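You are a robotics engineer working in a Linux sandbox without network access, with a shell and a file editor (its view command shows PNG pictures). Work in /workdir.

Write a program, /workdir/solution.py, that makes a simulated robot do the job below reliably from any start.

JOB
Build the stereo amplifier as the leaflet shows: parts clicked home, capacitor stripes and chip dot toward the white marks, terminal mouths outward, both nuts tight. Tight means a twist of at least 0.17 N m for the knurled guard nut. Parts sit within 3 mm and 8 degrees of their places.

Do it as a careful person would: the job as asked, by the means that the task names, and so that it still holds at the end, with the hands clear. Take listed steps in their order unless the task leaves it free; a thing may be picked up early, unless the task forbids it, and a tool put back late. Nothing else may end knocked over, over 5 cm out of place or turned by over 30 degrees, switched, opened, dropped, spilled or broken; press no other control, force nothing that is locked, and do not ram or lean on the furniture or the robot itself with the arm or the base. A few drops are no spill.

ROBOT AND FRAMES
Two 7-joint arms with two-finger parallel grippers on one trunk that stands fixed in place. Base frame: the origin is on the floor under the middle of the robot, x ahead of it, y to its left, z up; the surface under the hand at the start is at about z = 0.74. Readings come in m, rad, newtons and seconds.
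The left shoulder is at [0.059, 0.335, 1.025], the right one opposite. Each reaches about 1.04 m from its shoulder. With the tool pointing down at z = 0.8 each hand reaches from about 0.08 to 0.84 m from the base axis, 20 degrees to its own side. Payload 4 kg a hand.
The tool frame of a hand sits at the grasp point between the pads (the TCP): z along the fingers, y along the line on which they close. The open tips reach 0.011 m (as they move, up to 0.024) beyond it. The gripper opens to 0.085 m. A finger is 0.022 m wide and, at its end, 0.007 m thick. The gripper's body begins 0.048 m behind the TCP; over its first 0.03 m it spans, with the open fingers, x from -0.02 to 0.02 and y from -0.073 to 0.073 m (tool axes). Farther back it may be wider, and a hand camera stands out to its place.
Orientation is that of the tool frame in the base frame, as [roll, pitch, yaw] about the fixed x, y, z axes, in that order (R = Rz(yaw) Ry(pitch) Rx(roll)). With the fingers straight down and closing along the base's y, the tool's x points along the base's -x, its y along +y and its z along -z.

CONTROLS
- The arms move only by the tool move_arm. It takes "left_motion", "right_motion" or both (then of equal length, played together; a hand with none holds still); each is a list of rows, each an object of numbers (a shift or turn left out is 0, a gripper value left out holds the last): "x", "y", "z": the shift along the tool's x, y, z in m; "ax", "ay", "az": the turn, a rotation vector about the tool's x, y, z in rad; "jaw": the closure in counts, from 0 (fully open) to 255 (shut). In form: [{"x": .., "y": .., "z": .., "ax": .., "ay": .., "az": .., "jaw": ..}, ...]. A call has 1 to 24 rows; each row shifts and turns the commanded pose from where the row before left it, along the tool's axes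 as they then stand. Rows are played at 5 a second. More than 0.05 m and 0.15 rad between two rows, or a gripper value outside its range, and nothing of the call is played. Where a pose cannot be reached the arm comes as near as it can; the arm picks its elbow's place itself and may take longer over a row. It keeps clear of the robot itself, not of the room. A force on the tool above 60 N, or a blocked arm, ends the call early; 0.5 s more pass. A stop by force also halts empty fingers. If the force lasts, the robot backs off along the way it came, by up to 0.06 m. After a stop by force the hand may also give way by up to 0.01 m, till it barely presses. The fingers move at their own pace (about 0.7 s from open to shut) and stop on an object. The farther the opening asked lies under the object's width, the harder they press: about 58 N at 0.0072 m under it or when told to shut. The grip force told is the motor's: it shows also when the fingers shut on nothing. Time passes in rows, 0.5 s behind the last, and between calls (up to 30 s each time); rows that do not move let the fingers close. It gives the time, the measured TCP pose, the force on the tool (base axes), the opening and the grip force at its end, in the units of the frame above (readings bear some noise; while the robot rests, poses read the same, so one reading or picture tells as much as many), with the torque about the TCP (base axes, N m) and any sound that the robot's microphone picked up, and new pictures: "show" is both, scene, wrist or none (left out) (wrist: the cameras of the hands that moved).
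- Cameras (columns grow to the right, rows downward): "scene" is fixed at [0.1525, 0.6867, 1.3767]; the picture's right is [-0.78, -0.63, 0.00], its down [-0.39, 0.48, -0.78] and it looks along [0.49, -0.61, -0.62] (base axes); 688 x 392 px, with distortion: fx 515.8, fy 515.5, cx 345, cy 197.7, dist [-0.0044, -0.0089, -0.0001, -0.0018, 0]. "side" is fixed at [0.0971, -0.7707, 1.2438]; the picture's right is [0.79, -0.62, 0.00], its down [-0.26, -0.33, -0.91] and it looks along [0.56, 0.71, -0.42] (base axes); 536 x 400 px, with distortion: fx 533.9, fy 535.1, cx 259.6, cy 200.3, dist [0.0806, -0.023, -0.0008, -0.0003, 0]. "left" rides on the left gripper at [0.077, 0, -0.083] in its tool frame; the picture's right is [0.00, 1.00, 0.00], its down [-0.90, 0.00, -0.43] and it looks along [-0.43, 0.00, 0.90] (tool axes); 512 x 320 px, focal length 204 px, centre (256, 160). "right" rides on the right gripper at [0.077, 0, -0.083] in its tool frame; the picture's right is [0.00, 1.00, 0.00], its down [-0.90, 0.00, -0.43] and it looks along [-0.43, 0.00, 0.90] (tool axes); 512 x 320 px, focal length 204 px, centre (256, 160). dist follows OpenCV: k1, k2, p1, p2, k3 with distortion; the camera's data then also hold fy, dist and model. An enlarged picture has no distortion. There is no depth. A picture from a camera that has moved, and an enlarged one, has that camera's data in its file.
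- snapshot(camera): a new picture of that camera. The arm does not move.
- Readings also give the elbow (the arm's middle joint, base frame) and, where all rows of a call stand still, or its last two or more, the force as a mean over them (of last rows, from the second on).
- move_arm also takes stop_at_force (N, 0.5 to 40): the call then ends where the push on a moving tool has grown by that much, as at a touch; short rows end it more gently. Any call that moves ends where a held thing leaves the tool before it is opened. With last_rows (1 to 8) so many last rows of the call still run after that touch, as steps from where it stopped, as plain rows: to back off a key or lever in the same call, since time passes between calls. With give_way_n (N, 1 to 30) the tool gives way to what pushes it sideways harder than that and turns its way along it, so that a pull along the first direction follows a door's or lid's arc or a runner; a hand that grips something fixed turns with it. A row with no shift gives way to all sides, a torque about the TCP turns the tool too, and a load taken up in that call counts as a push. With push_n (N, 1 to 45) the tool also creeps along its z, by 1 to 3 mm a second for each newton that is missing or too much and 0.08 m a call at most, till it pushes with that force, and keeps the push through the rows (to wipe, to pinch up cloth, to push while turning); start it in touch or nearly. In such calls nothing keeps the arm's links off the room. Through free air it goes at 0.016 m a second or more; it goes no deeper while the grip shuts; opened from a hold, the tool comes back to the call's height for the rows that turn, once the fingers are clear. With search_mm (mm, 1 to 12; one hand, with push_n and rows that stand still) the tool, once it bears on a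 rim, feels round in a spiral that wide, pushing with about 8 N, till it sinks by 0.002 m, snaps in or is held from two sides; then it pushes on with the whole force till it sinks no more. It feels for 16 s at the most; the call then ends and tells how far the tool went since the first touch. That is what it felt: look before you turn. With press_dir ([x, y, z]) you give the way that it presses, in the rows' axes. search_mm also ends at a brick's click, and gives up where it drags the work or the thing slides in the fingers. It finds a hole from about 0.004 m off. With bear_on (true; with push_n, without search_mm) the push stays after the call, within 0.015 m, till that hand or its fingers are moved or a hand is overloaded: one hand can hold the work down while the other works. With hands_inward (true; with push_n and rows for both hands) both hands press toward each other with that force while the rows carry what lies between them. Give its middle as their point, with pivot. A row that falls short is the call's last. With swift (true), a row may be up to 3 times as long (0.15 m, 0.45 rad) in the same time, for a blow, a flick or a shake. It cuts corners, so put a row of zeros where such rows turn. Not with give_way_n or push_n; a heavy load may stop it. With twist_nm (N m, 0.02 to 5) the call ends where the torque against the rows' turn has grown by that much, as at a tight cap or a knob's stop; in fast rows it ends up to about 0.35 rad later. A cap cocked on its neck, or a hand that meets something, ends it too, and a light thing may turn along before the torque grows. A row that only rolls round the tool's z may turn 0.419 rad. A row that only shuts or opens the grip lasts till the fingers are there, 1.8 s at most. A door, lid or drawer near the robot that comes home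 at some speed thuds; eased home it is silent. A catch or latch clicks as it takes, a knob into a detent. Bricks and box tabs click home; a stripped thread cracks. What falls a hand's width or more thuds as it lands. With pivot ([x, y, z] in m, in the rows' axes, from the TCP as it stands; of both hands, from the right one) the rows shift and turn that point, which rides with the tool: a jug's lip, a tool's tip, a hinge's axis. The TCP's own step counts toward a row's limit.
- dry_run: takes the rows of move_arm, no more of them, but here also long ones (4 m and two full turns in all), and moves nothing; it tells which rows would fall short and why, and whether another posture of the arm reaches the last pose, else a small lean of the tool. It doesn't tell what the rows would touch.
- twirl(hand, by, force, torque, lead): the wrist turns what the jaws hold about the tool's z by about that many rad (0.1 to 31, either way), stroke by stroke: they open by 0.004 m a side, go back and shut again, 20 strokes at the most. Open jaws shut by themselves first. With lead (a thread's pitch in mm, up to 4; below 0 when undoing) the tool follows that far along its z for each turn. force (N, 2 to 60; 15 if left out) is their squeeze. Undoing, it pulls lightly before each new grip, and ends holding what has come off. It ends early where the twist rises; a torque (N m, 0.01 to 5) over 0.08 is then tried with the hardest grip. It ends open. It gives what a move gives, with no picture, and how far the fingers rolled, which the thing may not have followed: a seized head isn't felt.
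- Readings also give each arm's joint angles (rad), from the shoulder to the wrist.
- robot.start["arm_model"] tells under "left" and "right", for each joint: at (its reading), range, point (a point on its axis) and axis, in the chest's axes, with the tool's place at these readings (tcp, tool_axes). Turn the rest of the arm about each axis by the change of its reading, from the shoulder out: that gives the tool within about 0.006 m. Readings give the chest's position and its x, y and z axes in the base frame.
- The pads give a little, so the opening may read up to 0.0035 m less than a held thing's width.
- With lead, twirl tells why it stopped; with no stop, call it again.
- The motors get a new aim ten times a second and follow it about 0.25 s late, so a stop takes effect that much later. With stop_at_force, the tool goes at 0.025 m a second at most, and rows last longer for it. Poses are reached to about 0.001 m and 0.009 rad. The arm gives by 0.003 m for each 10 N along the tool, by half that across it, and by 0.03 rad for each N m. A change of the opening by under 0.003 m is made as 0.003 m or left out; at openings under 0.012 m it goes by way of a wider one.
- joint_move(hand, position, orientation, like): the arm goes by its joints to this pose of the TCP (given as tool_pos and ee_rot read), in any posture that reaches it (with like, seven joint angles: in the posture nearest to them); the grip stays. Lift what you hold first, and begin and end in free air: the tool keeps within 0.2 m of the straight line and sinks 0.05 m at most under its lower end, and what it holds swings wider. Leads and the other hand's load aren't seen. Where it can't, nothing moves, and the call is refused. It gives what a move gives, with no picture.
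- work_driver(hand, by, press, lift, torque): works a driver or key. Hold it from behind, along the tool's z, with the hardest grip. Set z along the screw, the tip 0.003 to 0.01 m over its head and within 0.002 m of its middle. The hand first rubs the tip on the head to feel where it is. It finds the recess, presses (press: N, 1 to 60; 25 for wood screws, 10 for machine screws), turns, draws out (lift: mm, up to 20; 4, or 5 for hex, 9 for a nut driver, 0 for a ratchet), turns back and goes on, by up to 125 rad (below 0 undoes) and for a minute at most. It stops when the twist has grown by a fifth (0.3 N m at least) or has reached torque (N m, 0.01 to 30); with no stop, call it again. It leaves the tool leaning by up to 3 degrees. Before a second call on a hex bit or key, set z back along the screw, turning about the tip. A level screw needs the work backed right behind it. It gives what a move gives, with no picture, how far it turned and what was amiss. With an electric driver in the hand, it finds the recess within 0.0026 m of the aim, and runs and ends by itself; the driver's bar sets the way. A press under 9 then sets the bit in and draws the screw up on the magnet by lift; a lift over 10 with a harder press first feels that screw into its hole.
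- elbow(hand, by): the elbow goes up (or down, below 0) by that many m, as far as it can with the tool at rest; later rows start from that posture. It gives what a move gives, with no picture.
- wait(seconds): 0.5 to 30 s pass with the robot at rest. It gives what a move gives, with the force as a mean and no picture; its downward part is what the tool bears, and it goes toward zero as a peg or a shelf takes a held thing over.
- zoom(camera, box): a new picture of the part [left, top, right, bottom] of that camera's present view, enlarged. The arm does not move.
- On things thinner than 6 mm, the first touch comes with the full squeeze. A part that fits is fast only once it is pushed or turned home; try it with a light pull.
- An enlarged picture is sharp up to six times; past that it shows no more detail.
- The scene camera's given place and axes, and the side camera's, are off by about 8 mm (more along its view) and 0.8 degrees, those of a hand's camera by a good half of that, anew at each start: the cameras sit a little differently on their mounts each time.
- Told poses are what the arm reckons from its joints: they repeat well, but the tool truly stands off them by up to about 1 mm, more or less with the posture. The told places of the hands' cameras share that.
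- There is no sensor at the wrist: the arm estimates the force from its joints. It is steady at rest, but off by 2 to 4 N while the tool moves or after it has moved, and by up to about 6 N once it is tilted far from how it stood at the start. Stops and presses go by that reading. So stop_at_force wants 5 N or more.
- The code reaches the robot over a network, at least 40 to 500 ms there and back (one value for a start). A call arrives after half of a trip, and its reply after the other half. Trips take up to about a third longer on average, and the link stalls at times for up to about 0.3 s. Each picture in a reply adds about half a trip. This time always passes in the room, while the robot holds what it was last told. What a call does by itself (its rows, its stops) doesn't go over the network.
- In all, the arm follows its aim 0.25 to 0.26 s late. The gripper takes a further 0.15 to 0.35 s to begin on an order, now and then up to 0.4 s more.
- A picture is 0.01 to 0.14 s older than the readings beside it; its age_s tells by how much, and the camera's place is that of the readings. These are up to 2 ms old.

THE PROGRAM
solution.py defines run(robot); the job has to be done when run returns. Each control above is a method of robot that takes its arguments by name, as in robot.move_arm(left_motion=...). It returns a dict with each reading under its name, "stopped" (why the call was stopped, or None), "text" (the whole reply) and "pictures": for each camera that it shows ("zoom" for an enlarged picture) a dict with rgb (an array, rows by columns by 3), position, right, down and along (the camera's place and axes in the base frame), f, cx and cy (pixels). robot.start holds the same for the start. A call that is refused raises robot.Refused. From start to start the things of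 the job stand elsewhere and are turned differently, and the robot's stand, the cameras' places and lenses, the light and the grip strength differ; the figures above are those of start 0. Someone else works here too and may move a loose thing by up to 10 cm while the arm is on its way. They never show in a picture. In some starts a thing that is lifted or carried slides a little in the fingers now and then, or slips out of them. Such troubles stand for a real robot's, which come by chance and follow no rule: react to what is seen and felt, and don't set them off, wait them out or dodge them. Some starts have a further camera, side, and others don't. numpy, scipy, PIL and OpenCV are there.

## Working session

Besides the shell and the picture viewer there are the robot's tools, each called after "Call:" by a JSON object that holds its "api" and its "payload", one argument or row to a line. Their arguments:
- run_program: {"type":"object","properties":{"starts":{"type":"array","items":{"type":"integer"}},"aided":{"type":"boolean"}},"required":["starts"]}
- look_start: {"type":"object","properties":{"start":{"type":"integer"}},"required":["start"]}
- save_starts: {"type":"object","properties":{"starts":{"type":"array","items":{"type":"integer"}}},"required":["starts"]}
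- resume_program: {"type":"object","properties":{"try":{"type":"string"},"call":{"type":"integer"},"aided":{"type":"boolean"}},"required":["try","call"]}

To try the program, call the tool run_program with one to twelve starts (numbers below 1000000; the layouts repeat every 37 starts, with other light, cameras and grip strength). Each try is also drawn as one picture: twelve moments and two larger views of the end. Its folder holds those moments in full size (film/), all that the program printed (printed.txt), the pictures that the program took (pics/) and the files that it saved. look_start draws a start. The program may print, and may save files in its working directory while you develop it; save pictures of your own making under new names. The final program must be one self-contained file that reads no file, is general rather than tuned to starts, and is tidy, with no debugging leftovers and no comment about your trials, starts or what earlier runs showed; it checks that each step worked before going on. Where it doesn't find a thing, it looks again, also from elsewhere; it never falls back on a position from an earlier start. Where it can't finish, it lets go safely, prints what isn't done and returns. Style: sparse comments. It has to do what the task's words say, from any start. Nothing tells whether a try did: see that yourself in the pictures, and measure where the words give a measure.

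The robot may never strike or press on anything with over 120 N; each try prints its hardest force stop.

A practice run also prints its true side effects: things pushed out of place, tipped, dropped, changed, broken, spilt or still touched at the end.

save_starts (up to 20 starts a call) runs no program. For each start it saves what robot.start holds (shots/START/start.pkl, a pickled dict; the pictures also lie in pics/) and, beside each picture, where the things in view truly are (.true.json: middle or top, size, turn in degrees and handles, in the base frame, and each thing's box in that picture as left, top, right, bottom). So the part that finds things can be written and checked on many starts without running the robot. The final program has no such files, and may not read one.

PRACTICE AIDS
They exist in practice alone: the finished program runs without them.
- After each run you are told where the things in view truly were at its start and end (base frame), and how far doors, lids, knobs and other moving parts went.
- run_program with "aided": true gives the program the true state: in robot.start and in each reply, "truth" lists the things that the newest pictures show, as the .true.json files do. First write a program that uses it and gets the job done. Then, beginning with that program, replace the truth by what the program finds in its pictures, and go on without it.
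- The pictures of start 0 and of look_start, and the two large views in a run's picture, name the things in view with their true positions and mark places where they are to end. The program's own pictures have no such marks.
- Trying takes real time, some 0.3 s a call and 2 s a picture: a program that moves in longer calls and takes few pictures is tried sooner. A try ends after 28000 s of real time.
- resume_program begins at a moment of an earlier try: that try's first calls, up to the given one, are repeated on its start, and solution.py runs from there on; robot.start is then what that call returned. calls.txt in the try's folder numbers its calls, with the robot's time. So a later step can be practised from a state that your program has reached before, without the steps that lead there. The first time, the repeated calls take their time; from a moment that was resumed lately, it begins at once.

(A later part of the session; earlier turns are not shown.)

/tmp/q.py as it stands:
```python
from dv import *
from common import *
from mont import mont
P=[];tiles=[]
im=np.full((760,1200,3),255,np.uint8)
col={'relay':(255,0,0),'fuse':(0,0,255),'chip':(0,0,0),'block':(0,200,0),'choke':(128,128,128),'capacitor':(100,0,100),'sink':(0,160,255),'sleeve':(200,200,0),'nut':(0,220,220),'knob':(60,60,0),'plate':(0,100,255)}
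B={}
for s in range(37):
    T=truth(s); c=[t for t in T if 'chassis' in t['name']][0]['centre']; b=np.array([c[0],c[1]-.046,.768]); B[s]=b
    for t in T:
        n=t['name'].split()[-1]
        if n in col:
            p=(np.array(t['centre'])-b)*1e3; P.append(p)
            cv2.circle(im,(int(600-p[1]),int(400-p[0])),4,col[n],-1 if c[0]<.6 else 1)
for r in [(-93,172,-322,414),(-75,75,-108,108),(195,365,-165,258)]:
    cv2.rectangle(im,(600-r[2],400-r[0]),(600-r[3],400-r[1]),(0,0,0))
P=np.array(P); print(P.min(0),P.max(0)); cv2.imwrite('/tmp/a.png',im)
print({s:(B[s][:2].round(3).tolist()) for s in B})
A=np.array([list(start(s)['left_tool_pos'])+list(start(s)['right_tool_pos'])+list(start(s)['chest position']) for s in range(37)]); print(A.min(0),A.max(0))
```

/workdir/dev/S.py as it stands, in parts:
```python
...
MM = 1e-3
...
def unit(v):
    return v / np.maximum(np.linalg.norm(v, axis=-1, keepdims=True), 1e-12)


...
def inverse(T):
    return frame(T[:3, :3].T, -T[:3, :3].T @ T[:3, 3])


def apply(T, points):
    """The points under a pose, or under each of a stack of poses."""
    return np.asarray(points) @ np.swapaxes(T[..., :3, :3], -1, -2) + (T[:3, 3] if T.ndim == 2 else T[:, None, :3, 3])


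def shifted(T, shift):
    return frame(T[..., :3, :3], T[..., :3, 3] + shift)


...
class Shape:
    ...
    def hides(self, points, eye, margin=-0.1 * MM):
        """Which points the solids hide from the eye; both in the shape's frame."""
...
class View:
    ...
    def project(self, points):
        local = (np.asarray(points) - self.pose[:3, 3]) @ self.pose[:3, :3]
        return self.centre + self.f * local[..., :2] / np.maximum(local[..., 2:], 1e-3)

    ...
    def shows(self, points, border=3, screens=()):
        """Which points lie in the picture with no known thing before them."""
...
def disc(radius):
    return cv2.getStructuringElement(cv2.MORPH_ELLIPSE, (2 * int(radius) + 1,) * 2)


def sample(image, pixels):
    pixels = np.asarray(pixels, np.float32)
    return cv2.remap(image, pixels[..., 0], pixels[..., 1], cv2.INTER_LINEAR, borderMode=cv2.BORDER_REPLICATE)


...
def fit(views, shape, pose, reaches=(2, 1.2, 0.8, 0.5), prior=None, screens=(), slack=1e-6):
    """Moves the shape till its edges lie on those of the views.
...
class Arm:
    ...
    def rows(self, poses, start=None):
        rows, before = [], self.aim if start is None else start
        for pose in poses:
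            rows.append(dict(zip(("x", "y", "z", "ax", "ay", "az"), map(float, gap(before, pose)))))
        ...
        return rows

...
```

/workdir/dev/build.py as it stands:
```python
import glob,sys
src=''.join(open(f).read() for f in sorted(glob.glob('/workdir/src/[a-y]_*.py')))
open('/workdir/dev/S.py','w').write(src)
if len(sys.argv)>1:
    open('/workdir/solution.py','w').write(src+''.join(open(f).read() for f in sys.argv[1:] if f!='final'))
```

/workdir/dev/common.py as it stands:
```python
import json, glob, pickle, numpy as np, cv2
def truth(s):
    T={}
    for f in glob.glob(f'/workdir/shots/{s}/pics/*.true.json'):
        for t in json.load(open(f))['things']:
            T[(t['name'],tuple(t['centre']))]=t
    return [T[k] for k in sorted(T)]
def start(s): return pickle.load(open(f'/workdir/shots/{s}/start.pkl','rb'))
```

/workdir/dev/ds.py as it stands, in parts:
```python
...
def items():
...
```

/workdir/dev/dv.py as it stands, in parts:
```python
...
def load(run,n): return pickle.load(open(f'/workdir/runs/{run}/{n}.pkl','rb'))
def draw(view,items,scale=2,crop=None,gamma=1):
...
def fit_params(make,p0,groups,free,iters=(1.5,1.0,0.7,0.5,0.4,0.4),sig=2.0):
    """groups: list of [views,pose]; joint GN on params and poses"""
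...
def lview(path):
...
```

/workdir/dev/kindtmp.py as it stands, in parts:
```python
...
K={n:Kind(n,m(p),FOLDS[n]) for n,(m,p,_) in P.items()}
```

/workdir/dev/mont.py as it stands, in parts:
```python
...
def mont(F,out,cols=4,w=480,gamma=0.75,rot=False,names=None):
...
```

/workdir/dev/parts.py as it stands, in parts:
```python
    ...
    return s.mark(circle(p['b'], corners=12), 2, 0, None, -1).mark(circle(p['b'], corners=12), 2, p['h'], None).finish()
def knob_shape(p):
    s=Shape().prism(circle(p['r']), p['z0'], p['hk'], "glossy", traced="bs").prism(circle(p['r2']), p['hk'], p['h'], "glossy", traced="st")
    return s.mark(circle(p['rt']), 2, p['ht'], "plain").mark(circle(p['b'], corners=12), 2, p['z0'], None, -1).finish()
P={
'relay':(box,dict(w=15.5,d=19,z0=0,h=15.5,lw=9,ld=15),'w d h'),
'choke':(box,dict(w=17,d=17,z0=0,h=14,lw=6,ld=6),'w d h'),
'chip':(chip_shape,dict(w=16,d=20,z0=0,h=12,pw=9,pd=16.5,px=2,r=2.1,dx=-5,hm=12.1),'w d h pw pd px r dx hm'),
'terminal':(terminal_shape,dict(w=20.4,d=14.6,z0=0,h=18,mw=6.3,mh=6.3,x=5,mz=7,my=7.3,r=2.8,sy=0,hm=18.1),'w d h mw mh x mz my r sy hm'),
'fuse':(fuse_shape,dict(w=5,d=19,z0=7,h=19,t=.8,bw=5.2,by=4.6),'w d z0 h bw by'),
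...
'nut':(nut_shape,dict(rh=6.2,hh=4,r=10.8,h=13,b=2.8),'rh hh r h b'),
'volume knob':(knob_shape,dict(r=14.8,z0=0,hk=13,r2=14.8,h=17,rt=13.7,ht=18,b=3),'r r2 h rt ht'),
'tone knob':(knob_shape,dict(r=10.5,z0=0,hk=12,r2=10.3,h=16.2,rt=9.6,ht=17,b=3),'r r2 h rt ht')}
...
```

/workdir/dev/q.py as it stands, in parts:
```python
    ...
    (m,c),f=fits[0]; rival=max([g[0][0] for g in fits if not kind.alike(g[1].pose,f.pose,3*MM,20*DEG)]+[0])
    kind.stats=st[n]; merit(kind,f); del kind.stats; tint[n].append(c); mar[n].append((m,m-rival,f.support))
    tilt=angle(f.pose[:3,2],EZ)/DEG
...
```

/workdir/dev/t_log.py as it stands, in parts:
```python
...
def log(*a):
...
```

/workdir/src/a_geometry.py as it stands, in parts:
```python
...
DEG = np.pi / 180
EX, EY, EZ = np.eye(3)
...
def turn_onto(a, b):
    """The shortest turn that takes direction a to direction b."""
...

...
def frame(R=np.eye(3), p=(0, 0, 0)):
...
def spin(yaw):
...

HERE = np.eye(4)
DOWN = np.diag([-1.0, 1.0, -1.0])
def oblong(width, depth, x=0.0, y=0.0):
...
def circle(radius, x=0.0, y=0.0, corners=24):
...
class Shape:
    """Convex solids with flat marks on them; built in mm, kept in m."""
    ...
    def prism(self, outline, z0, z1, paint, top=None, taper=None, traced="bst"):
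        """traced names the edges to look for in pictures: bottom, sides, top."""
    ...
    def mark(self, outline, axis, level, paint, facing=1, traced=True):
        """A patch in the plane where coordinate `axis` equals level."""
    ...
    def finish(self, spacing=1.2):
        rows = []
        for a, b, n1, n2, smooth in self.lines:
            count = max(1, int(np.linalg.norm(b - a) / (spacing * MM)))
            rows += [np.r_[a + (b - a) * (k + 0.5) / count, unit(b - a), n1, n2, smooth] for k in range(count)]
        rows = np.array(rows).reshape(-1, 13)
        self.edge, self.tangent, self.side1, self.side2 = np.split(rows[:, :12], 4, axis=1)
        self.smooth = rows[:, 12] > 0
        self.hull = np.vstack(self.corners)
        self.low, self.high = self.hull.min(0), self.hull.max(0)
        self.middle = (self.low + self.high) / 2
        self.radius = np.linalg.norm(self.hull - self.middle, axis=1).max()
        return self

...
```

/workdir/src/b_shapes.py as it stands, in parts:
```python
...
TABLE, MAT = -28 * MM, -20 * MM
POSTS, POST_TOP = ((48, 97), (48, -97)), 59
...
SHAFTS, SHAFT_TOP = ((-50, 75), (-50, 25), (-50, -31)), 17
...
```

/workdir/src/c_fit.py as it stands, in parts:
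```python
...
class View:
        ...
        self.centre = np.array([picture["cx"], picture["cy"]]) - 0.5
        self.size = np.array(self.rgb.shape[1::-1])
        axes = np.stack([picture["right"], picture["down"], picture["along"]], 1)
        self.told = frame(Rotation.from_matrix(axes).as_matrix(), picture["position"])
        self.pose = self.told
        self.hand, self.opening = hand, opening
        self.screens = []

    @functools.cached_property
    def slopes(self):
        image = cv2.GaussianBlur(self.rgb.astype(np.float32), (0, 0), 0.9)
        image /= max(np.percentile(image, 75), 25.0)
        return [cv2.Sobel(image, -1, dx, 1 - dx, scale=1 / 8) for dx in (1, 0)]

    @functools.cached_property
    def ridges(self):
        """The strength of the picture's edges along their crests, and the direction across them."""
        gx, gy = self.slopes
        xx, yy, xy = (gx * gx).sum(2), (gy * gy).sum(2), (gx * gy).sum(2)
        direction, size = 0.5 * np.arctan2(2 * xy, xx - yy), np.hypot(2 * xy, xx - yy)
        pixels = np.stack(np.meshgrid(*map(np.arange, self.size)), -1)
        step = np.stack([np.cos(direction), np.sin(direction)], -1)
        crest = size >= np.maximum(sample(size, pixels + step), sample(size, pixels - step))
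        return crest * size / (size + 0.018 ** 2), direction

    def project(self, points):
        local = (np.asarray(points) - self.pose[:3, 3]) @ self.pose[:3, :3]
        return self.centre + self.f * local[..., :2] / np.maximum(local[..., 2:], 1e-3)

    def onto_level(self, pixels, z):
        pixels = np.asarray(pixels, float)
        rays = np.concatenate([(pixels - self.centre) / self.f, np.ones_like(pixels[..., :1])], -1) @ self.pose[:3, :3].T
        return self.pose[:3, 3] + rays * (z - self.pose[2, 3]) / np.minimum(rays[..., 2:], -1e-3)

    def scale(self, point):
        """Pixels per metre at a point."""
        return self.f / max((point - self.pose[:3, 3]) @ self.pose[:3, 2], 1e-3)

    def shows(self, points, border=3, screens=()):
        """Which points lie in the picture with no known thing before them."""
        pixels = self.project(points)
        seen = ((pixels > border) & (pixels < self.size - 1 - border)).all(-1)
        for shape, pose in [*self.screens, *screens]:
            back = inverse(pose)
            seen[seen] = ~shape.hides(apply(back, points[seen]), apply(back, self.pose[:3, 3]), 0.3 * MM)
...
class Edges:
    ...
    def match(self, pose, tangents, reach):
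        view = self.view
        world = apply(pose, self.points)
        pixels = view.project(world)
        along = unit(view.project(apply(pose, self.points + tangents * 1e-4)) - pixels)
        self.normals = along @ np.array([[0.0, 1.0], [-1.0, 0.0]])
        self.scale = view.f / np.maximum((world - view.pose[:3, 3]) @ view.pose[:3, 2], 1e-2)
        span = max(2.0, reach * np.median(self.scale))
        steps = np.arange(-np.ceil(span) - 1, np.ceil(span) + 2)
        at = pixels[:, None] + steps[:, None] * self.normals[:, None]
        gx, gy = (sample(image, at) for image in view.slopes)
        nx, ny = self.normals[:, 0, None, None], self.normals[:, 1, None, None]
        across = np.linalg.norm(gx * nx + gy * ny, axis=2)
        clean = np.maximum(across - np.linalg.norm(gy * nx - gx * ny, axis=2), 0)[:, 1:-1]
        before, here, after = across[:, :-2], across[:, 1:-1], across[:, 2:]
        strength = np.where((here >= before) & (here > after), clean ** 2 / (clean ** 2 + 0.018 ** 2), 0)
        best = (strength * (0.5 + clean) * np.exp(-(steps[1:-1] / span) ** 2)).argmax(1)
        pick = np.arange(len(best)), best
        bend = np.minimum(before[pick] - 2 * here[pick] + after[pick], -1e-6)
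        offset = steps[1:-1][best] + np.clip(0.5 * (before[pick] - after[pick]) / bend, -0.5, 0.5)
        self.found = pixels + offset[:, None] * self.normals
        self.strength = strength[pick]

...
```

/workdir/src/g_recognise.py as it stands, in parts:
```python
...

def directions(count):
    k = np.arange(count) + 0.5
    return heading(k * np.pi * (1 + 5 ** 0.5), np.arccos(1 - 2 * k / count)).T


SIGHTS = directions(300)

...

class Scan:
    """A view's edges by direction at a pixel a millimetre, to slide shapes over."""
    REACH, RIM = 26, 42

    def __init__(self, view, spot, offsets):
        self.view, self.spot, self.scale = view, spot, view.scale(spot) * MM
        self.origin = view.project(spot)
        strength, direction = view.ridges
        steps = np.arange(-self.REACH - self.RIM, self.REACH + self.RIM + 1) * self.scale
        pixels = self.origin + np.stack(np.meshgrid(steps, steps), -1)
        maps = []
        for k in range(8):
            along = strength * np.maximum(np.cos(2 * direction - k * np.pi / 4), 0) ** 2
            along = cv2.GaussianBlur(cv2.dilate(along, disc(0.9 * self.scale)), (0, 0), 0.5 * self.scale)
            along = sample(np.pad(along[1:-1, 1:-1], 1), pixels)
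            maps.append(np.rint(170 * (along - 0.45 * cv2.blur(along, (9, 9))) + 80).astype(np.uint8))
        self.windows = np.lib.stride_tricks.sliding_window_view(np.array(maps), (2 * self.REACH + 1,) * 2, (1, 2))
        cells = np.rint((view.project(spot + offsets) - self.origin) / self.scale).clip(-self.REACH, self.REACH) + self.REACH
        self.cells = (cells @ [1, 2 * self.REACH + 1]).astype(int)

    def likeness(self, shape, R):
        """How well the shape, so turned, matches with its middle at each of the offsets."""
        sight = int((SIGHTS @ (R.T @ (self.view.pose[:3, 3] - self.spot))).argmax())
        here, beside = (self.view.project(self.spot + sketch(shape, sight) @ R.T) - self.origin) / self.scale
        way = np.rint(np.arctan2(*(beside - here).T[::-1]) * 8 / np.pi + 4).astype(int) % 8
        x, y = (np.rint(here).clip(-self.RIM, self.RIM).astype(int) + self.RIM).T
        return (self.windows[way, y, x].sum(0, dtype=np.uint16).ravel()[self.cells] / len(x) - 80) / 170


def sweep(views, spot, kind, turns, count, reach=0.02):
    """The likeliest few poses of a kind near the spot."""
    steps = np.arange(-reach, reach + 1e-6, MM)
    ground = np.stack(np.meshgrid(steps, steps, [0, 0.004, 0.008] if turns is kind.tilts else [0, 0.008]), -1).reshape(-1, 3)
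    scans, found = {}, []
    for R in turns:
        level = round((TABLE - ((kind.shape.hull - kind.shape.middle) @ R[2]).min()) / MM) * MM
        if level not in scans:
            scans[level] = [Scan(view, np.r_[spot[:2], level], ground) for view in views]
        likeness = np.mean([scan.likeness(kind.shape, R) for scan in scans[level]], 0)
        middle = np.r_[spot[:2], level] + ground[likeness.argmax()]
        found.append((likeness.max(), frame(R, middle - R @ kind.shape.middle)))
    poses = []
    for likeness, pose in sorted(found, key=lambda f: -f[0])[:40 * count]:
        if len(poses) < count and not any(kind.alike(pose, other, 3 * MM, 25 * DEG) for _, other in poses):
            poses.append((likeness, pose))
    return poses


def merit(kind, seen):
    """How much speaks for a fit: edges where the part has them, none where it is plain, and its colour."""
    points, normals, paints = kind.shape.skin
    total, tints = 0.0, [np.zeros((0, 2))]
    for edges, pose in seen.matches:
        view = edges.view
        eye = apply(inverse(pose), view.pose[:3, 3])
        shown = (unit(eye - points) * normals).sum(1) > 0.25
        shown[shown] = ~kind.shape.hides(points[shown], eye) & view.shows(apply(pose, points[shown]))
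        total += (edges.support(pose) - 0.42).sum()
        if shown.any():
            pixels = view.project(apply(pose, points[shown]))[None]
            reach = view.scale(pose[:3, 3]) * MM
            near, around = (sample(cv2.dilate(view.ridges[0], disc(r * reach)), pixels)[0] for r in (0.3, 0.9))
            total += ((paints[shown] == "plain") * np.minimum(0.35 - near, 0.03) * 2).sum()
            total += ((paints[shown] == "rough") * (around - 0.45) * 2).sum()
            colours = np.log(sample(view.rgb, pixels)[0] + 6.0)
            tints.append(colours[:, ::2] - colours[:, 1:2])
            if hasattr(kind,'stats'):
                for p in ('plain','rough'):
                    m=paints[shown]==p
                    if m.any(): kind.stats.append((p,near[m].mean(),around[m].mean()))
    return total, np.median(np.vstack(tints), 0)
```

```bash
cd /workdir/dev; cat > q2.py <<'EOF'
from ds import *
from kindtmp import *
np.set_printoptions(precision=4,suppress=True,linewidth=200)
I={(s,k):(spot,F,t) for s,k,spot,F,t in items()}
N={};D={}
for s,k,n,pose,sup in pickle.load(open('/tmp/poses0.pkl','rb')):
    spot,F,t=I[s,k]; vs=[lview(f) for f in F]; kind=K[n]
    f=fit(vs,kind.shape,pose,(1,.7,.5),slack=.3*MM)
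    points, normals, paints = kind.shape.skin
    for e,T in f.matches:
        v=e.view; gx,gy=v.slopes; g=np.sqrt((gx**2+gy**2).sum(2)); noise=np.median(g); N.setdefault((s,v.hand),[]).append(noise)
        im=v.rgb.astype(np.float32); im/=max(np.percentile(im,75),25); L=cv2.GaussianBlur(np.linalg.norm(im,axis=2),(0,0),4)
        eye = apply(inverse(T), v.pose[:3, 3]); shown = (unit(eye - points) * normals).sum(1) > 0.25
        shown[shown] = ~kind.shape.hides(points[shown], eye) & v.shows(apply(T, points[shown]))
        for p in ('plain','rough'):
            m=shown&(paints==p)
            if m.any():
                px=v.project(apply(T,points[m]))[None]; G=sample(cv2.dilate(g,disc(2)),px)[0]
                D.setdefault((n,p),[]).append(np.c_[G/noise,G/sample(L,px)[0]])
for k in N: print(k,np.percentile(N[k],[0,50,100]),end='; ')
print()
np.set_printoptions(precision=2)
for k in sorted(D): d=np.vstack(D[k]); print(k,'snr',np.percentile(d[:,0],[10,30,50,70,90,97]),'rel',np.percentile(d[:,1]*100,[10,30,50,70,90,97]))
EOF
python3 q2.py
```

```text
(2, 'left') [0.0031 0.0054 0.011 ]; (2, 'right') [0.0078 0.0093 0.0126]; (4, 'left') [0.0071 0.0093 0.0161]; (4, 'right') [0.0074 0.0089 0.013 ]; (5, 'left') [0.0078 0.0102 0.0191]; (5, 'right') [0.0108 0.0122 0.0172]; (6, 'right') [0.0073 0.0106 0.0192]; (6, 'left') [0.0067 0.0092 0.0166]; (9, 'left') [0.0068 0.0113 0.0201]; (9, 'right') [0.0039 0.0064 0.0113]; (10, 'left') [0.0068 0.0106 0.019 ]; (10, 'right') [0.0043 0.0059 0.0129]; (14, 'left') [0.0079 0.011  0.0191]; (14, 'right') [0.011  0.013  0.0167]; (21, 'left') [0.0073 0.0091 0.0149]; (21, 'right') [0.0078 0.0094 0.0204]; (25, 'left') [0.0047 0.0065 0.0114]; (25, 'right') [0.0038 0.005  0.0103]; (26, 'left') [0.0036 0.0054 0.0121]; (26, 'right') [0.0089 0.0104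 0.0115]; (27, 'left') [0.0074 0.0115 0.0214]; (27, 'right') [0.005  0.0064 0.0117]; (34, 'left') [0.0043 0.0064 0.012 ]; (34, 'right') [0.0075 0.0098 0.0129]; 
('capacitor', 'plain') snr [ 0.99  1.3   1.56  1.99 10.92 27.26] rel [ 2.13  3.93  5.29  7.55 27.53 47.33]
('capacitor', 'rough') snr [  4.14  30.74  46.59  62.19  78.56 110.17] rel [ 7.6  32.49 43.51 53.39 65.17 73.3 ]
('chip', 'plain') snr [ 1.01  1.33  1.62  2.13  7.76 19.23] rel [ 1.49  2.94  4.86  8.02 14.39 29.96]
('chip', 'rough') snr [12.21 15.68 22.47 40.1  52.08 56.11] rel [25.26 30.85 36.18 41.34 49.15 59.71]
('choke', 'plain') snr [1.11 1.42 1.71 2.07 3.83 9.27] rel [ 1.36  2.09  2.77  3.74  6.52 11.94]
('choke', 'rough') snr [13.74 20.9  29.75 39.5  53.67 66.25] rel [17.82 24.43 30.52 35.56 42.88 46.45]
('fuse', 'plain') snr [ 1.07  1.35  1.58  1.9   2.83 11.73] rel [ 0.57  0.92  1.27  2.06  3.79 11.11]
('relay', 'plain') snr [ 1.2   1.51  1.82  2.37  8.73 18.42] rel [ 1.11  1.72  2.37  3.46  9.91 14.97]
('relay', 'rough') snr [ 2.3  22.74 34.06 45.86 77.01 95.97] rel [ 1.9  13.59 18.61 22.88 26.44 28.86]
('sleeve', 'plain') snr [ 1.58  2.24  2.98  4.16  8.33 19.53] rel [0.83 1.31 1.8  2.35 4.21 9.31]
('terminal', 'plain') snr [ 1.16  1.52  1.93  4.29 14.6  26.56] rel [ 1.09  2.06  3.35  7.11 20.35 33.12]
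('tone knob', 'plain') snr [0.96 1.17 1.35 1.57 2.02 5.15] rel [ 0.95  1.51  2.17  3.18  7.22 13.61]
('volume knob', 'plain') snr [ 0.87  1.19  1.45  1.81  2.84 25.84] rel [ 0.35  0.53  0.71  0.99  1.71 12.94]
```

```bash
cd /workdir; python3 - <<'EOF'
a=open('src/c_fit.py').read()
old=a[a.index("    @functools.cached_property\n    def slopes"):a.index("    def project(self")]
new='''    @functools.cached_property
    def slopes(self):
        """The picture's slopes to the right and downward, in units of the faintest edge that counts."""
        image = cv2.GaussianBlur(self.rgb.astype(np.float32), (0, 0), 0.9)
        gx, gy = (cv2.Sobel(image, -1, dx, 1 - dx, scale=1 / 8) for dx in (1, 0))
        grain = np.median(np.sqrt((gx * gx + gy * gy).sum(2)))
        faint = float(max(1.3 * grain, 0.011 * np.percentile(image, 75), 0.25))
        return gx / faint, gy / faint

    @functools.cached_property
    def ridges(self):
        """The strength of the picture's edges along their crests, and the direction across them."""
        gx, gy = self.slopes
        xx, yy, xy = (cv2.GaussianBlur((a * b).sum(2), (0, 0), 0.8) for a, b in ((gx, gx), (gy, gy), (gx, gy)))
        direction, size = 0.5 * np.arctan2(2 * xy, xx - yy), np.hypot(2 * xy, xx - yy)
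        pixels = np.stack(np.meshgrid(*map(np.arange, self.size)), -1)
        step = np.stack([np.cos(direction), np.sin(direction)], -1)
        crest = size >= np.maximum(sample(size, pixels + step), sample(size, pixels - step))
        return crest * size / (size + 1.2), direction

    @functools.cached_property
    def bold(self):
        """Near 1 where the picture has a bold edge, as at print."""
        light = cv2.GaussianBlur(self.rgb.astype(np.float32).mean(2), (0, 0), 0.9)
        slope = np.hypot(*(cv2.Sobel(light, -1, dx, 1 - dx, scale=1 / 8) for dx in (1, 0)))
        ratio = (slope / np.maximum(0.07 * cv2.GaussianBlur(light, (0, 0), 4), 5 * np.median(slope) + 0.1)) ** 3
        return ratio / (1 + ratio)

'''
a=a.replace(old,new)
a=a.replace('''        gx, gy = (sample(image, at) for image in view.slopes)
''','''        gx, gy = (sum(sample(image, at + k * along[:, None]) for k in (-2, 0, 2)) / 3 for image in view.slopes)
''')
a=a.replace("clean ** 2 / (clean ** 2 + 0.018 ** 2), 0)","clean ** 2 / (clean ** 2 + 1), 0)")
a=a.replace("strength * (0.5 + clean) * np.exp","strength * (35 + clean) * np.exp")
open('src/c_fit.py','w').write(a)
g=open('src/g_recognise.py').read()
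g=g[:g.index('def merit')]+'''def merit(kind, seen):
    """How much speaks for a fit: edges where the part has them and none where it is plain. Also gives its tint."""
    shape = kind.shape
    points, normals, paints = shape.skin
    total, tints = 0.0, []
    for edges, pose in seen.matches:
        view = edges.view
        eye, scale = apply(inverse(pose), view.pose[:3, 3]), view.scale(pose[:3, 3]) * MM
        shown = (unit(eye - points) * normals).sum(1) > 0.2
        shown[shown] = ~shape.hides(points[shown], eye) & view.shows(apply(pose, points[shown]))
        if shown.any() and len(edges.points):
            rims, pixels = view.project(apply(pose, edges.points)), view.project(apply(pose, points[shown]))
            support, printed = edges.support(pose), shape.printed[edges.index]
            contrast = sample(cv2.dilate(view.bold, disc(0.3 * scale)), rims[None])[0]
            total += np.where(printed, 2 * (support * np.sqrt(contrast) - 0.45), support - 0.45).sum()
            apart = np.linalg.norm(pixels[:, None] - rims, axis=2).min(1) > 1.1 * scale
            near, around = (sample(cv2.dilate(view.bold, disc(r * scale)), pixels[None])[0] for r in (0.4, 0.9))
            total += np.select([paints[shown] == "plain", paints[shown] == "rough"], [0.08 - near, around - 0.4]) @ apart * 2
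            colours = np.log(sample(view.rgb, pixels[None])[0] + 6.0)
            tints += list(colours[:, ::2] - colours[:, 1:2])
    return total, np.median(tints or [(0, 0)], 0)
'''
open('src/g_recognise.py','w').write(g)
a=open('src/a_geometry.py').read()
a=a.replace("        self.smooth = rows[:, 12] > 0\n","        self.smooth, self.printed = rows[:, 12] > 0, (self.side1 == self.side2).all(1)\n")
open('src/a_geometry.py','w').write(a)
p=open('dev/parts.py').read()
old=p[p.index('def knob_shape'):p.index('P={')]
p=p.replace(old,'''def knob_shape(p):
    s=Shape().prism(circle(p['r']), p['z0'], p['h'], "glossy").prism(circle(p['r']), p['h'], p['ht'], None, "plain", circle(p['rt']), "t")
    return s.mark(circle(p['b'], corners=12), 2, p['z0'], None, -1).finish()
''').replace("'r r2 h rt ht'","'r h rt ht'")
open('dev/parts.py','w').write(p)
EOF
cd dev; python3 build.py; sed -i 's/kind.stats=st\[n\]; merit(kind,f); del kind.stats; //' q.py; python3 q.py
```

```text
4 2 capacitor sup 0.76 merit 203/196 tilt 91 91
4 7 fuse sup 0.56 merit 8/0 tilt 89 90
25 6 capacitor sup 0.80 merit 209/206 tilt 91 91
27 16 terminal sup 0.58 merit 15/0 tilt 178 0
relay tint [-0.5   0.28] [0.08 0.04] merit,margin,sup min [203.05 120.37   0.66] med [258.11 187.67   0.78] []
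choke tint [-0.02 -0.04] [0.04 0.04] merit,margin,sup min [123.05  60.39   0.65] med [159.57 159.57   0.75] []
chip tint [-0.02 -0.07] [0.04 0.05] merit,margin,sup min [225.92 107.76   0.68] med [267.35 205.81   0.76] []
terminal tint [-0.62 -0.51] [0.07 0.04] merit,margin,sup min [14.54 14.54  0.53] med [96.13 89.02  0.64] []
fuse tint [ 1.26 -0.1 ] [0.06 0.05] merit,margin,sup min [8.35 8.35 0.56] med [144.88  76.1    0.76] []
capacitor tint [ 0.   -0.08] [0.05 0.05] merit,margin,sup min [179.03   2.82   0.71] med [220.38  47.78   0.76] []
heat sink tint [ 0.48 -0.94] [0.05 0.08] merit,margin,sup min [304.24 304.24   0.65] med [555.33 493.8    0.82] []
sleeve tint [-0.   -0.11] [0.03 0.03] merit,margin,sup min [117.44 117.44   0.76] med [221.34 221.34   0.88] []
nut tint [ 0.2  -0.84] [0.06 0.05] merit,margin,sup min [46.07 11.85  0.59] med [95.61 95.22  0.75] []
volume knob tint [ 0.01 -0.03] [0.03 0.03] merit,margin,sup min [194.68 164.58   0.65] med [253.65 189.64   0.74] []
tone knob tint [ 0.01 -0.02] [0.04 0.04] merit,margin,sup min [154.88  96.19   0.73] med [176.3  115.97   0.77] []
134.7380976676941 166
```

```bash
cd /workdir/dev; cat > fitparts.py <<'EOF'
from ds import *
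from kindtmp import *
import sys
I={(s,k):(spot,F,t) for s,k,spot,F,t in items()}
R=pickle.load(open('/tmp/poses0.pkl','rb')); ims=[]
for n,(make,p,free) in P.items():
    if sys.argv[1:] and n not in sys.argv[1:]: continue
    G=[[[lview(f) for f in I[s,k][1]],pose] for s,k,m,pose,sup in R if m==n][:14]
    for it in range(2):
        for g in G:
            for v in g[0]: v.pose=v.__dict__.setdefault('p0',v.pose)
            f=fit(g[0],make(p),g[1],(1,.7,.5),slack=.3*MM); g[1]=f.pose
            for v,(e,T) in zip(g[0],f.matches): v.pose=shifted(v.pose,f.pose[:3,3]-T[:3,3])
        print(n,end=': '); p=fit_params(make,p,G,free.split(),iters=(1.2,.8,.6,.5) if it==0 else (.6,.5,.5))
    print('   support',np.mean([fit(g[0],make(p),g[1],(.5,)).support for g in G]).round(2))
    g=G[-1]; sh=make(p)
    ims+=[draw(v,[(sh,g[1])],3,(apply(g[1],sh.middle),sh.radius*1.1),.7) for v in g[0][:2]]
mont(ims,'/tmp/a.png',6,260,gamma=1)
EOF
python3 fitparts.py
```

```text
relay: w=15.22 d=18.72 h=15.21
relay: w=15.16 d=18.64 h=15.12
   support 0.88
choke: w=16.72 d=16.74 h=13.52
choke: w=16.66 d=16.69 h=13.49
   support 0.83
chip: w=15.59 d=19.68 h=12.13 pw=8.42 pd=16.26 px=2.13 r=2.05 dx=-5.19 hm=12.46
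chip: w=15.52 d=19.57 h=12.16 pw=8.41 pd=16.22 px=2.14 r=2.05 dx=-5.17 hm=12.46
   support 0.86
terminal: w=19.69 d=13.88 h=17.61 mw=6.00 mh=6.50 x=5.00 mz=6.53 my=7.26 r=2.98(±0.08) sy=0.06(±0.19) hm=18.14(±0.08)
terminal: w=19.61 d=13.63 h=17.60 mw=6.01 mh=6.51 x=5.01 mz=6.50 my=7.14 r=2.93(±0.07) sy=0.20(±0.16) hm=18.24(±0.05)
   support 0.83
fuse: w=4.82 d=18.66 z0=6.35 h=18.47 bw=5.03 by=4.61
fuse: w=4.79 d=18.61 z0=6.32 h=18.44 bw=5.02 by=4.60
   support 0.86
capacitor: w=22.79 hb=3.43 r=11.00 h=33.43 rt=8.89 ht=33.86 ws=7.72(±0.05) s0=7.90 s1=33.48(±0.05) xs=10.43
capacitor: w=22.74 hb=3.42 r=11.00 h=33.39 rt=8.85 ht=33.80 ws=7.69(±0.05) s0=7.89 s1=33.69 xs=10.44
   support 0.8
heat sink: w=28.59 d=54.03 hb=4.21 fw=29.15 t=1.34 pitch=4.38 h=22.13 r=2.23 y=22.14
heat sink: w=28.90 d=53.98 hb=4.26 fw=29.29 t=1.34 pitch=4.38 h=22.10 r=2.26 y=22.13
   support 0.84
sleeve: r=6.49 h=41.33 b=2.80
sleeve: r=6.48 h=41.25 b=2.81
   support 0.88
nut: rh=6.14 hh=4.01 r=10.75 h=12.57 b=2.88
nut: rh=6.15 hh=4.06 r=10.76 h=12.50 b=2.87
   support 0.77
volume knob: r=14.61 h=17.18 rt=13.69 ht=18.38
volume knob: r=14.58 h=17.34 rt=13.62 ht=18.53
   support 0.72
tone knob: r=10.50 h=15.49 rt=9.59 ht=16.72
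tone knob: r=10.49 h=15.45 rt=9.57 ht=16.68
   support 0.81
```

View /tmp/a.png

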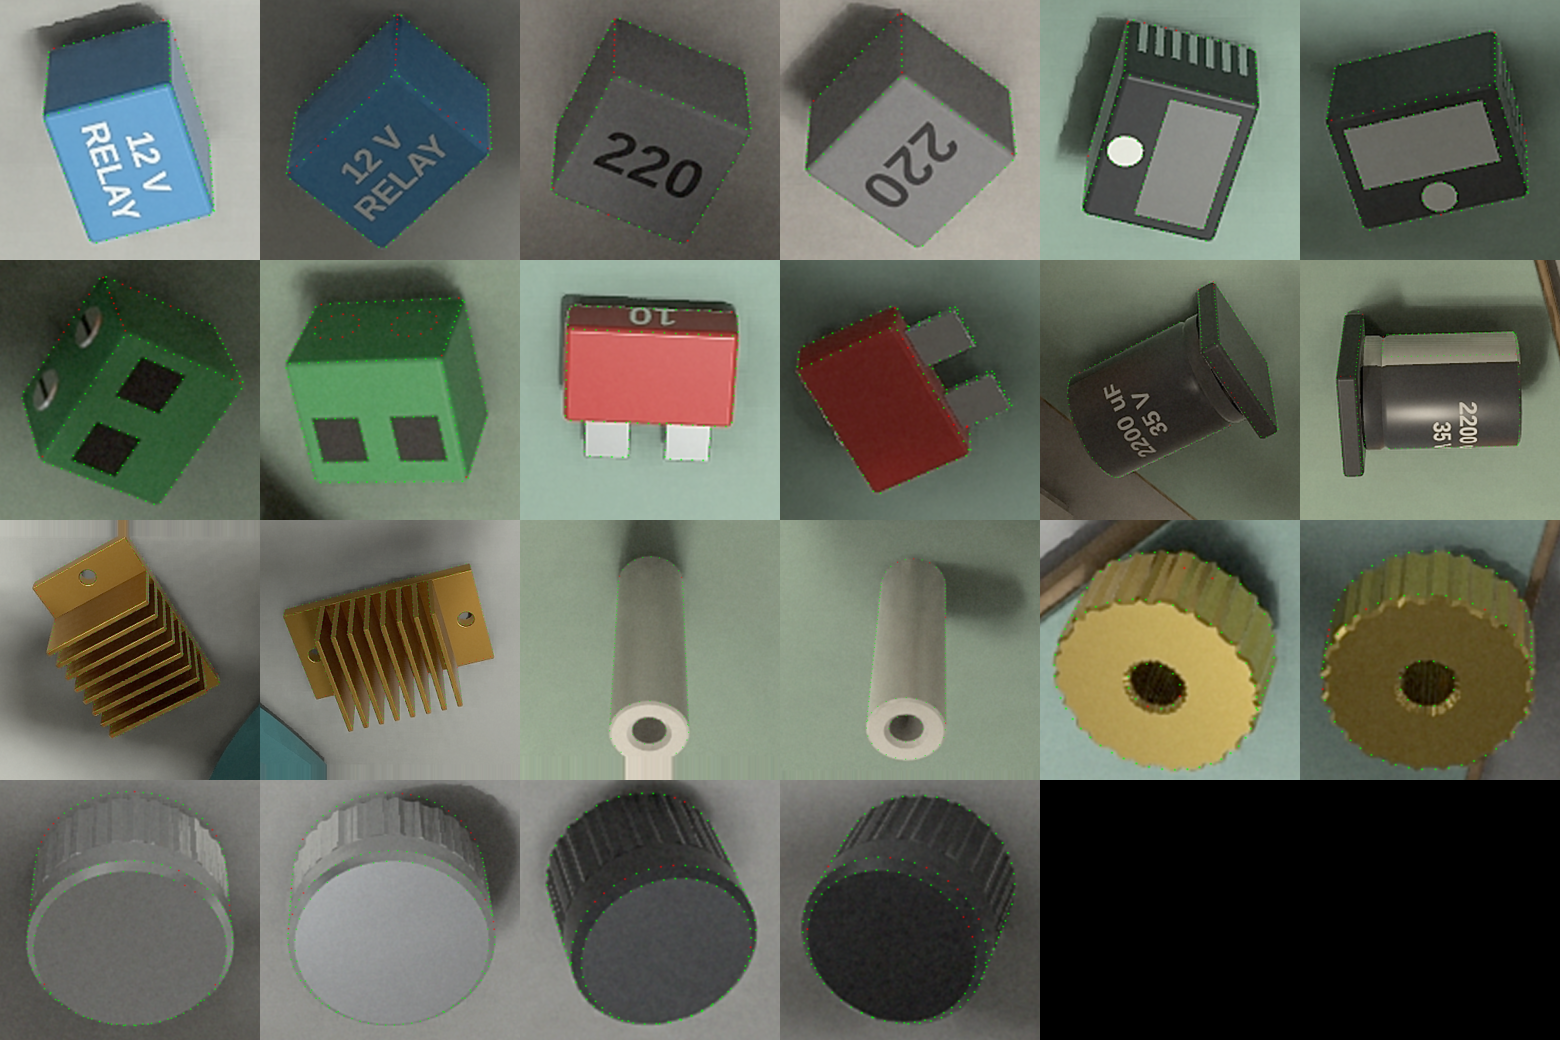

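```bash
cd /workdir; cat >> src/b_shapes.py <<'EOF'


def capacitor_shape():
    shape = Shape().prism(oblong(22.75, 22.75), 0, 3.4, "plain").prism(circle(10.4), 3.4, 7.9, None, traced="")
    shape.prism(circle(11), 7.9, 33.4, "glossy", traced="st").mark(circle(8.85), 2, 33.8, "glossy")
    shape.mark(oblong(7.7, 25.8, 0, 20.8), 0, -10.45, "glossy", -1)
    return shape.mark(oblong(12, 8, 0, 22), 1, -10.5, "rough", -1, traced=False).finish()


def chip_shape():
    shape = Shape().prism(oblong(15.55, 19.6), 0, 12.15, "plain")
    for side in (1, -1):
        shape.mark(oblong(14, 7, 0, 4.5), 1, side * 10, "rough", side, traced=False)
    return shape.mark(oblong(8.4, 16.2, 2.15), 2, 12.45, "glossy").mark(circle(2.05, -5.2, 0, 12), 2, 12.45, None).finish()


def terminal_shape():
    shape = Shape().prism(oblong(19.6, 13.65), 0, 17.6, "plain")
    for x in (-5, 5):
        shape.mark(oblong(6, 6.5, x, 11.1), 1, -7.15, "glossy", -1).mark(circle(2.8, x, 0, 12), 2, 18.1, None)
    return shape.finish()


def fuse_shape():
    shape = Shape().prism(oblong(4.8, 18.6), 6.3, 18.45, "plain", "glossy")
    for y in (-4.6, 4.6):
        shape.prism(oblong(0.8, 5, 0, y), 0, 6.3, None, traced="bs")
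    return shape.finish()


def sink_shape():
    shape = Shape().prism(oblong(29.6, 54), 0, 4.2, "glossy")
    for k in range(8):
        shape.prism(oblong(29.6, 1.35, 0, (k - 3.5) * 4.38), 4.2, 22.1, "glossy", traced="st")
    for y in (-22.1, 22.1):
        shape.mark(circle(2.25, 0, y, 12), 2, 4.2, None)
    return shape.finish(2)


def plate_shape():
    shape = Shape().prism(oblong(46, 218), 0, 5, "glossy")
    for y, radius in ((-97, 2.8), (97, 2.8), (-32, 5), (-16, 5), (0, 5), (16, 5), (32, 5)):
        shape.mark(circle(radius, 0, y, 12), 2, 5, None)
    return shape.finish(2)


def lettered_box(width, depth, height, letters):
    shape = Shape().prism(oblong(width, depth), 0, height, "plain", "glossy")
    return shape.mark(oblong(*letters), 2, height, "rough", traced=False).finish()


def bored(shape, radius, bottom, top=None):
    shape.mark(circle(radius, corners=12), 2, bottom, None, -1)
    return (shape if top is None else shape.mark(circle(radius, corners=12), 2, top, None)).finish()


def sleeve_shape():
    return bored(Shape().prism(circle(6.5), 0, 41.3, "plain"), 2.8, 0, 41.3)


def nut_shape():
    shape = Shape().prism(circle(6.15), 0, 4.05, "glossy", traced="bs").prism(circle(10.75), 4.05, 12.5, "glossy")
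    return bored(shape, 2.85, 0, 12.5)


def knob_shape(radius, height):
    shape = Shape().prism(circle(radius), 0, height - 1.2, "glossy")
    return bored(shape.prism(circle(radius), height - 1.2, height, None, "plain", circle(radius - 0.95), "t"), 3, 0)


class Kind:
    """A kind of part. It looks alike every 1/folds of a turn about its z; round ones have 0 folds."""

    def __init__(self, name, shape, folds, tint, places, reversible=False):
        self.name, self.shape, self.folds, self.tint, self.reversible = name, shape, folds, np.array(tint), reversible
        self.places = [frame(p=np.array(place) * MM) for place in places]

    @functools.cached_property
    def twins(self):
        """The moves that leave the part looking the same."""
        folds, middle = self.folds or 24, self.shape.middle
        turns = [spin(2 * np.pi * k / folds) @ flip for flip in (np.eye(3), DOWN)[:1 + self.reversible] for k in range(folds)]
        return np.array([frame(R, middle - R @ middle) for R in turns])

    def turns(self, ups, step):
        """The orientations in which one of the directions of the part points up."""
        kept, turns = [], []
        for up in ups:
            if not kept or (self.twins[:, :3, :3] @ up @ np.transpose(kept)).max() < np.cos(0.7 * step):
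                kept.append(up)
                span = 2 * np.pi if abs(up[2]) < 0.999 else 2 * np.pi / self.folds if self.folds else 0
                turns += [spin(yaw) @ turn_onto(up, EZ) for yaw in np.linspace(0, span, int(span / step) + 1, endpoint=False)]
        return turns

    @functools.cached_property
    def rests(self):
        return self.turns(np.vstack([np.eye(3), -np.eye(3)]), 2.4 * MM / self.shape.radius)

    @functools.cached_property
    def tilts(self):
        return self.turns(directions(130), max(3.6 * MM / self.shape.radius, 0.19))

    def twin_near(self, pose, other):
        """The same pose of the part, told so that it differs least from the other."""
        poses = pose @ self.twins
        pose = poses[(poses[:, :3, :3] * other[:3, :3]).sum((1, 2)).argmax()]
        if not self.folds:
            D = pose[:3, :3].T @ other[:3, :3]
            pose = pose @ frame(spin(np.arctan2(D[1, 0] - D[0, 1], D[0, 0] + D[1, 1])))
        return pose

    def alike(self, A, B, shift, tilt):
        if np.linalg.norm(apply(A, self.shape.middle) - apply(B, self.shape.middle)) > shift:
            return False
        return (self.twin_near(A, B)[:3, :3] * B[:3, :3]).sum() > 1 + 2 * np.cos(tilt)


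NEUTRAL = 0, -0.06
RELAY = Kind("relay", lettered_box(15.15, 18.65, 15.1, (9, 15)), 2, (-0.5, 0.28), [(0, 1, 1)])
FUSE = Kind("fuse", fuse_shape(), 2, (1.26, -0.1), [(0, 85, 3)])
CHIP = Kind("chip", chip_shape(), 1, NEUTRAL, [(48, 0, 1)])
TERMINAL = Kind("terminal", terminal_shape(), 1, (-0.62, -0.51), [(0, -89.4, 1), (-50, -89.4, 1)])
CHOKE = Kind("choke", lettered_box(16.65, 16.65, 13.5, (6, 6)), 4, NEUTRAL, [(0, 43, 1), (0, -41, 1)])
CAPACITOR = Kind("capacitor", capacitor_shape(), 1, NEUTRAL, [(48, 61, 1), (48, -61, 1)])
SINK = Kind("heat sink", sink_shape(), 2, (0.48, -0.94), [(48, 0, 13.5)])
SLEEVE = Kind("sleeve", sleeve_shape(), 0, NEUTRAL, [(x, y, 0) for x, y in POSTS], reversible=True)
PLATE = Kind("guard plate", plate_shape(), 2, (0.7, -0.9), [(48, 0, 42)])
NUT = Kind("nut", nut_shape(), 0, (0.2, -0.84), [(x, y, 47) for x, y in POSTS])
VOLUME = Kind("volume knob", knob_shape(14.6, 18.5), 0, NEUTRAL, [(*SHAFTS[2], 7)])
TONE = Kind("tone knob", knob_shape(10.5, 16.7), 0, NEUTRAL, [(x, y, 7) for x, y in SHAFTS[:2]])
KIT = RELAY, FUSE, CHIP, TERMINAL, CHOKE, CAPACITOR, SINK, SLEEVE, PLATE, NUT, VOLUME, TONE
EOF
python3 - <<'EOF'
g=open('/workdir/src/g_recognise.py').read()
d=g[g.index('def directions'):g.index('SIGHTS = ')]
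g=g.replace(d,'')
a=open('/workdir/src/a_geometry.py').read()
a=a.replace('HERE = np.eye(4)',d+'HERE = np.eye(4)')
open('/workdir/src/a_geometry.py','w').write(a)
g=g.replace('''def sweep(views, spot, kind, turns, count, reach=0.02):
    """The likeliest few poses of a kind near the spot."""
    steps = np.arange(-reach, reach + 1e-6, MM)
    ground = np.stack(np.meshgrid(steps, steps, [0, 0.004, 0.008] if turns is kind.tilts else [0, 0.008]), -1).reshape(-1, 3)
    scans, found = {}, []
    for R in turns:
        level = round((TABLE - ((kind.shape.hull - kind.shape.middle) @ R[2]).min()) / MM) * MM
        if level not in scans:
            scans[level] = [Scan(view, np.r_[spot[:2], level], ground) for view in views]
        likeness = np.mean([scan.likeness(kind.shape, R) for scan in scans[level]], 0)
        middle = np.r_[spot[:2], level] + ground[likeness.argmax()]
        found.append((likeness.max(), frame(R, middle - R @ kind.shape.middle)))
''','''def sweep(scans, kind, turns, count):
    """The likeliest few poses of a kind that lies on the table or the mat."""
    found = []
    for R in turns:
        layer = int(round(-((kind.shape.hull - kind.shape.middle) @ R[2]).min() / MM))
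        layers = [layer, layer + 3, layer + 6, layer + 8] if len(turns) > 500 or not kind.folds else [layer, layer + 8]
        likeness = sum(scan.likeness(kind.shape, R, layers) for scan in scans) / len(scans)
        k, cell = np.unravel_index(likeness.argmax(), likeness.shape)
        middle = np.r_[scans[0].spot[:2] + Scan.GROUND[cell], TABLE + layers[k] * MM]
        found.append((likeness[k, cell], frame(R, middle - R @ kind.shape.middle)))
''')
g=g.replace('''    REACH, RIM = 26, 42

    def __init__(self, view, spot, offsets):
        self.view, self.spot, self.scale = view, spot, view.scale(spot) * MM
        self.origin = view.project(spot)
''','''    REACH, RIM = 27, 40
    GROUND = np.array([(x, y) for x in range(-20, 21) for y in range(-20, 21) if x * x + y * y < 450]) * MM

    def __init__(self, view, spot):
        self.view, self.spot = view, np.r_[spot[:2], MAT + 0.005]
        self.origin, self.scale = view.project(self.spot), view.scale(self.spot) * MM
''')
g=g.replace('''        cells = np.rint((view.project(spot + offsets) - self.origin) / self.scale).clip(-self.REACH, self.REACH) + self.REACH
        self.cells = (cells @ [1, 2 * self.REACH + 1]).astype(int)

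    def likeness(self, shape, R):
        """How well the shape, so turned, matches with its middle at each of the offsets."""
''','''        middles = np.array([np.insert(spot[:2] + self.GROUND, 2, TABLE + layer * MM, 1) for layer in range(46)])
        cells = np.rint((view.project(middles) - self.origin) / self.scale).clip(-self.REACH, self.REACH) + self.REACH
        self.cells = (cells @ [1, 2 * self.REACH + 1]).astype(int)
        self.tints = tints(sample(cv2.blur(view.rgb, (5, 5)), view.project(middles[[3, 11, 19]])).reshape(-1, 3))

    def likeness(self, shape, R, layers):
        """How well the shape, so turned, matches with its middle over the GROUND, so many mm above the table."""
''')
g=g.replace("ravel()[self.cells] / len(x)","ravel()[self.cells[layers]] / len(x)")
g=g.replace('''class Scan:''','''def tints(colours):
    colours = np.log(colours + 6.0)
    return colours[:, ::2] - colours[:, 1:2]


class Scan:''')
g=g.replace("total, tints = 0.0, []","total, colours = 0.0, []")
g=g.replace('''            colours = np.log(sample(view.rgb, pixels[None])[0] + 6.0)
            tints += list(colours[:, ::2] - colours[:, 1:2])
    return total, np.median(tints or [(0, 0)], 0)
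''','''            colours += list(sample(view.rgb, pixels[None])[0])
    stain = np.linalg.norm(np.median(tints(np.array(colours)), 0) - kind.tint) if colours else 1
    return total - 600 * max(stain - 0.2, 0) * len(seen.matches)


Guess = namedtuple("Guess", "kind pose support merit")


def rated(views, kind, pose, reaches=(2.5, 1.5, 0.8, 0.5), prior=None, screens=()):
    seen = fit(views, kind.shape, pose, reaches, prior, screens, slack=0.3 * MM)
    return Guess(kind, seen.pose, seen.support, merit(kind, seen) / len(views))


def recognise(views, spot, kinds, tilted=False):
    """Guesses at the part near the spot, the best first."""
    scans, starts = [Scan(view, spot) for view in views], []
    for kind in kinds:
        if max((np.linalg.norm(scan.tints - kind.tint, axis=1) < 0.27).sum() for scan in scans) > 60:
            turns = kind.tilts if tilted else kind.rests
            starts += [(likeness, kind, pose) for likeness, pose in sweep(scans, kind, turns, 12)]
    starts.sort(key=lambda start: -start[0])
    guesses = []
    for likeness, kind, pose in starts:
        own = [guess.merit for guess in guesses if guess.kind is kind]
        if len(own) < 1 + (likeness > starts[0][0] - 0.1) or max(own) > 0.5 * max(g.merit for g in guesses) + 3:
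            guesses.append(rated(views, kind, pose))
    return sorted(guesses, key=lambda guess: -guess.merit)


def lead(guesses):
    """By how much the best guess beats those that differ from it."""
    best = guesses[0]
    rivals = [g.merit for g in guesses if g.kind is not best.kind or not g.kind.alike(g.pose, best.pose, 4 * MM, 20 * DEG)]
    return best.merit - max(rivals + [0])
''').replace(" where it is plain. Also gives its tint."," where it is plain, and its tint.").replace("has them and none","has them, none")
open('/workdir/src/g_recognise.py','w').write(g)
EOF
cd dev; python3 build.py; cat > evalrec.py <<'EOF'
from ds import *
import time,sys
from multiprocessing import Pool
np.set_printoptions(precision=2,suppress=True,linewidth=200)
NAME={'sleeve':SLEEVE,'sink':SINK,'chip':CHIP,'relay':RELAY,'fuse':FUSE,'capacitor':CAPACITOR,'choke':CHOKE,'block':TERMINAL,'knob':TONE,'nut':NUT}
LOOSE=[k for k in KIT if k is not PLATE]
cv2.setNumThreads(1)
def job(a):
    s,k,spot,F,t=a; vs=[lview(f) for f in F]; out={}
    for n in (1,2,3):
        t0=time.process_time(); G=recognise(vs[:n],spot,LOOSE)
        if G: g=G[0]; out[n]=(g.kind.name,g.pose,g.support,g.merit,lead(G),time.process_time()-t0)
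    return s,k,spot,t,out
if __name__=='__main__':
    R=Pool(2).map(job,list(items()),4); pickle.dump(R,open('/tmp/rec.pkl','wb'))
EOF
time OMP_NUM_THREADS=1 OPENBLAS_NUM_THREADS=1 python3 evalrec.py
```

```text
real	5m11.801s
user	9m9.647s
sys	0m2.593s
```

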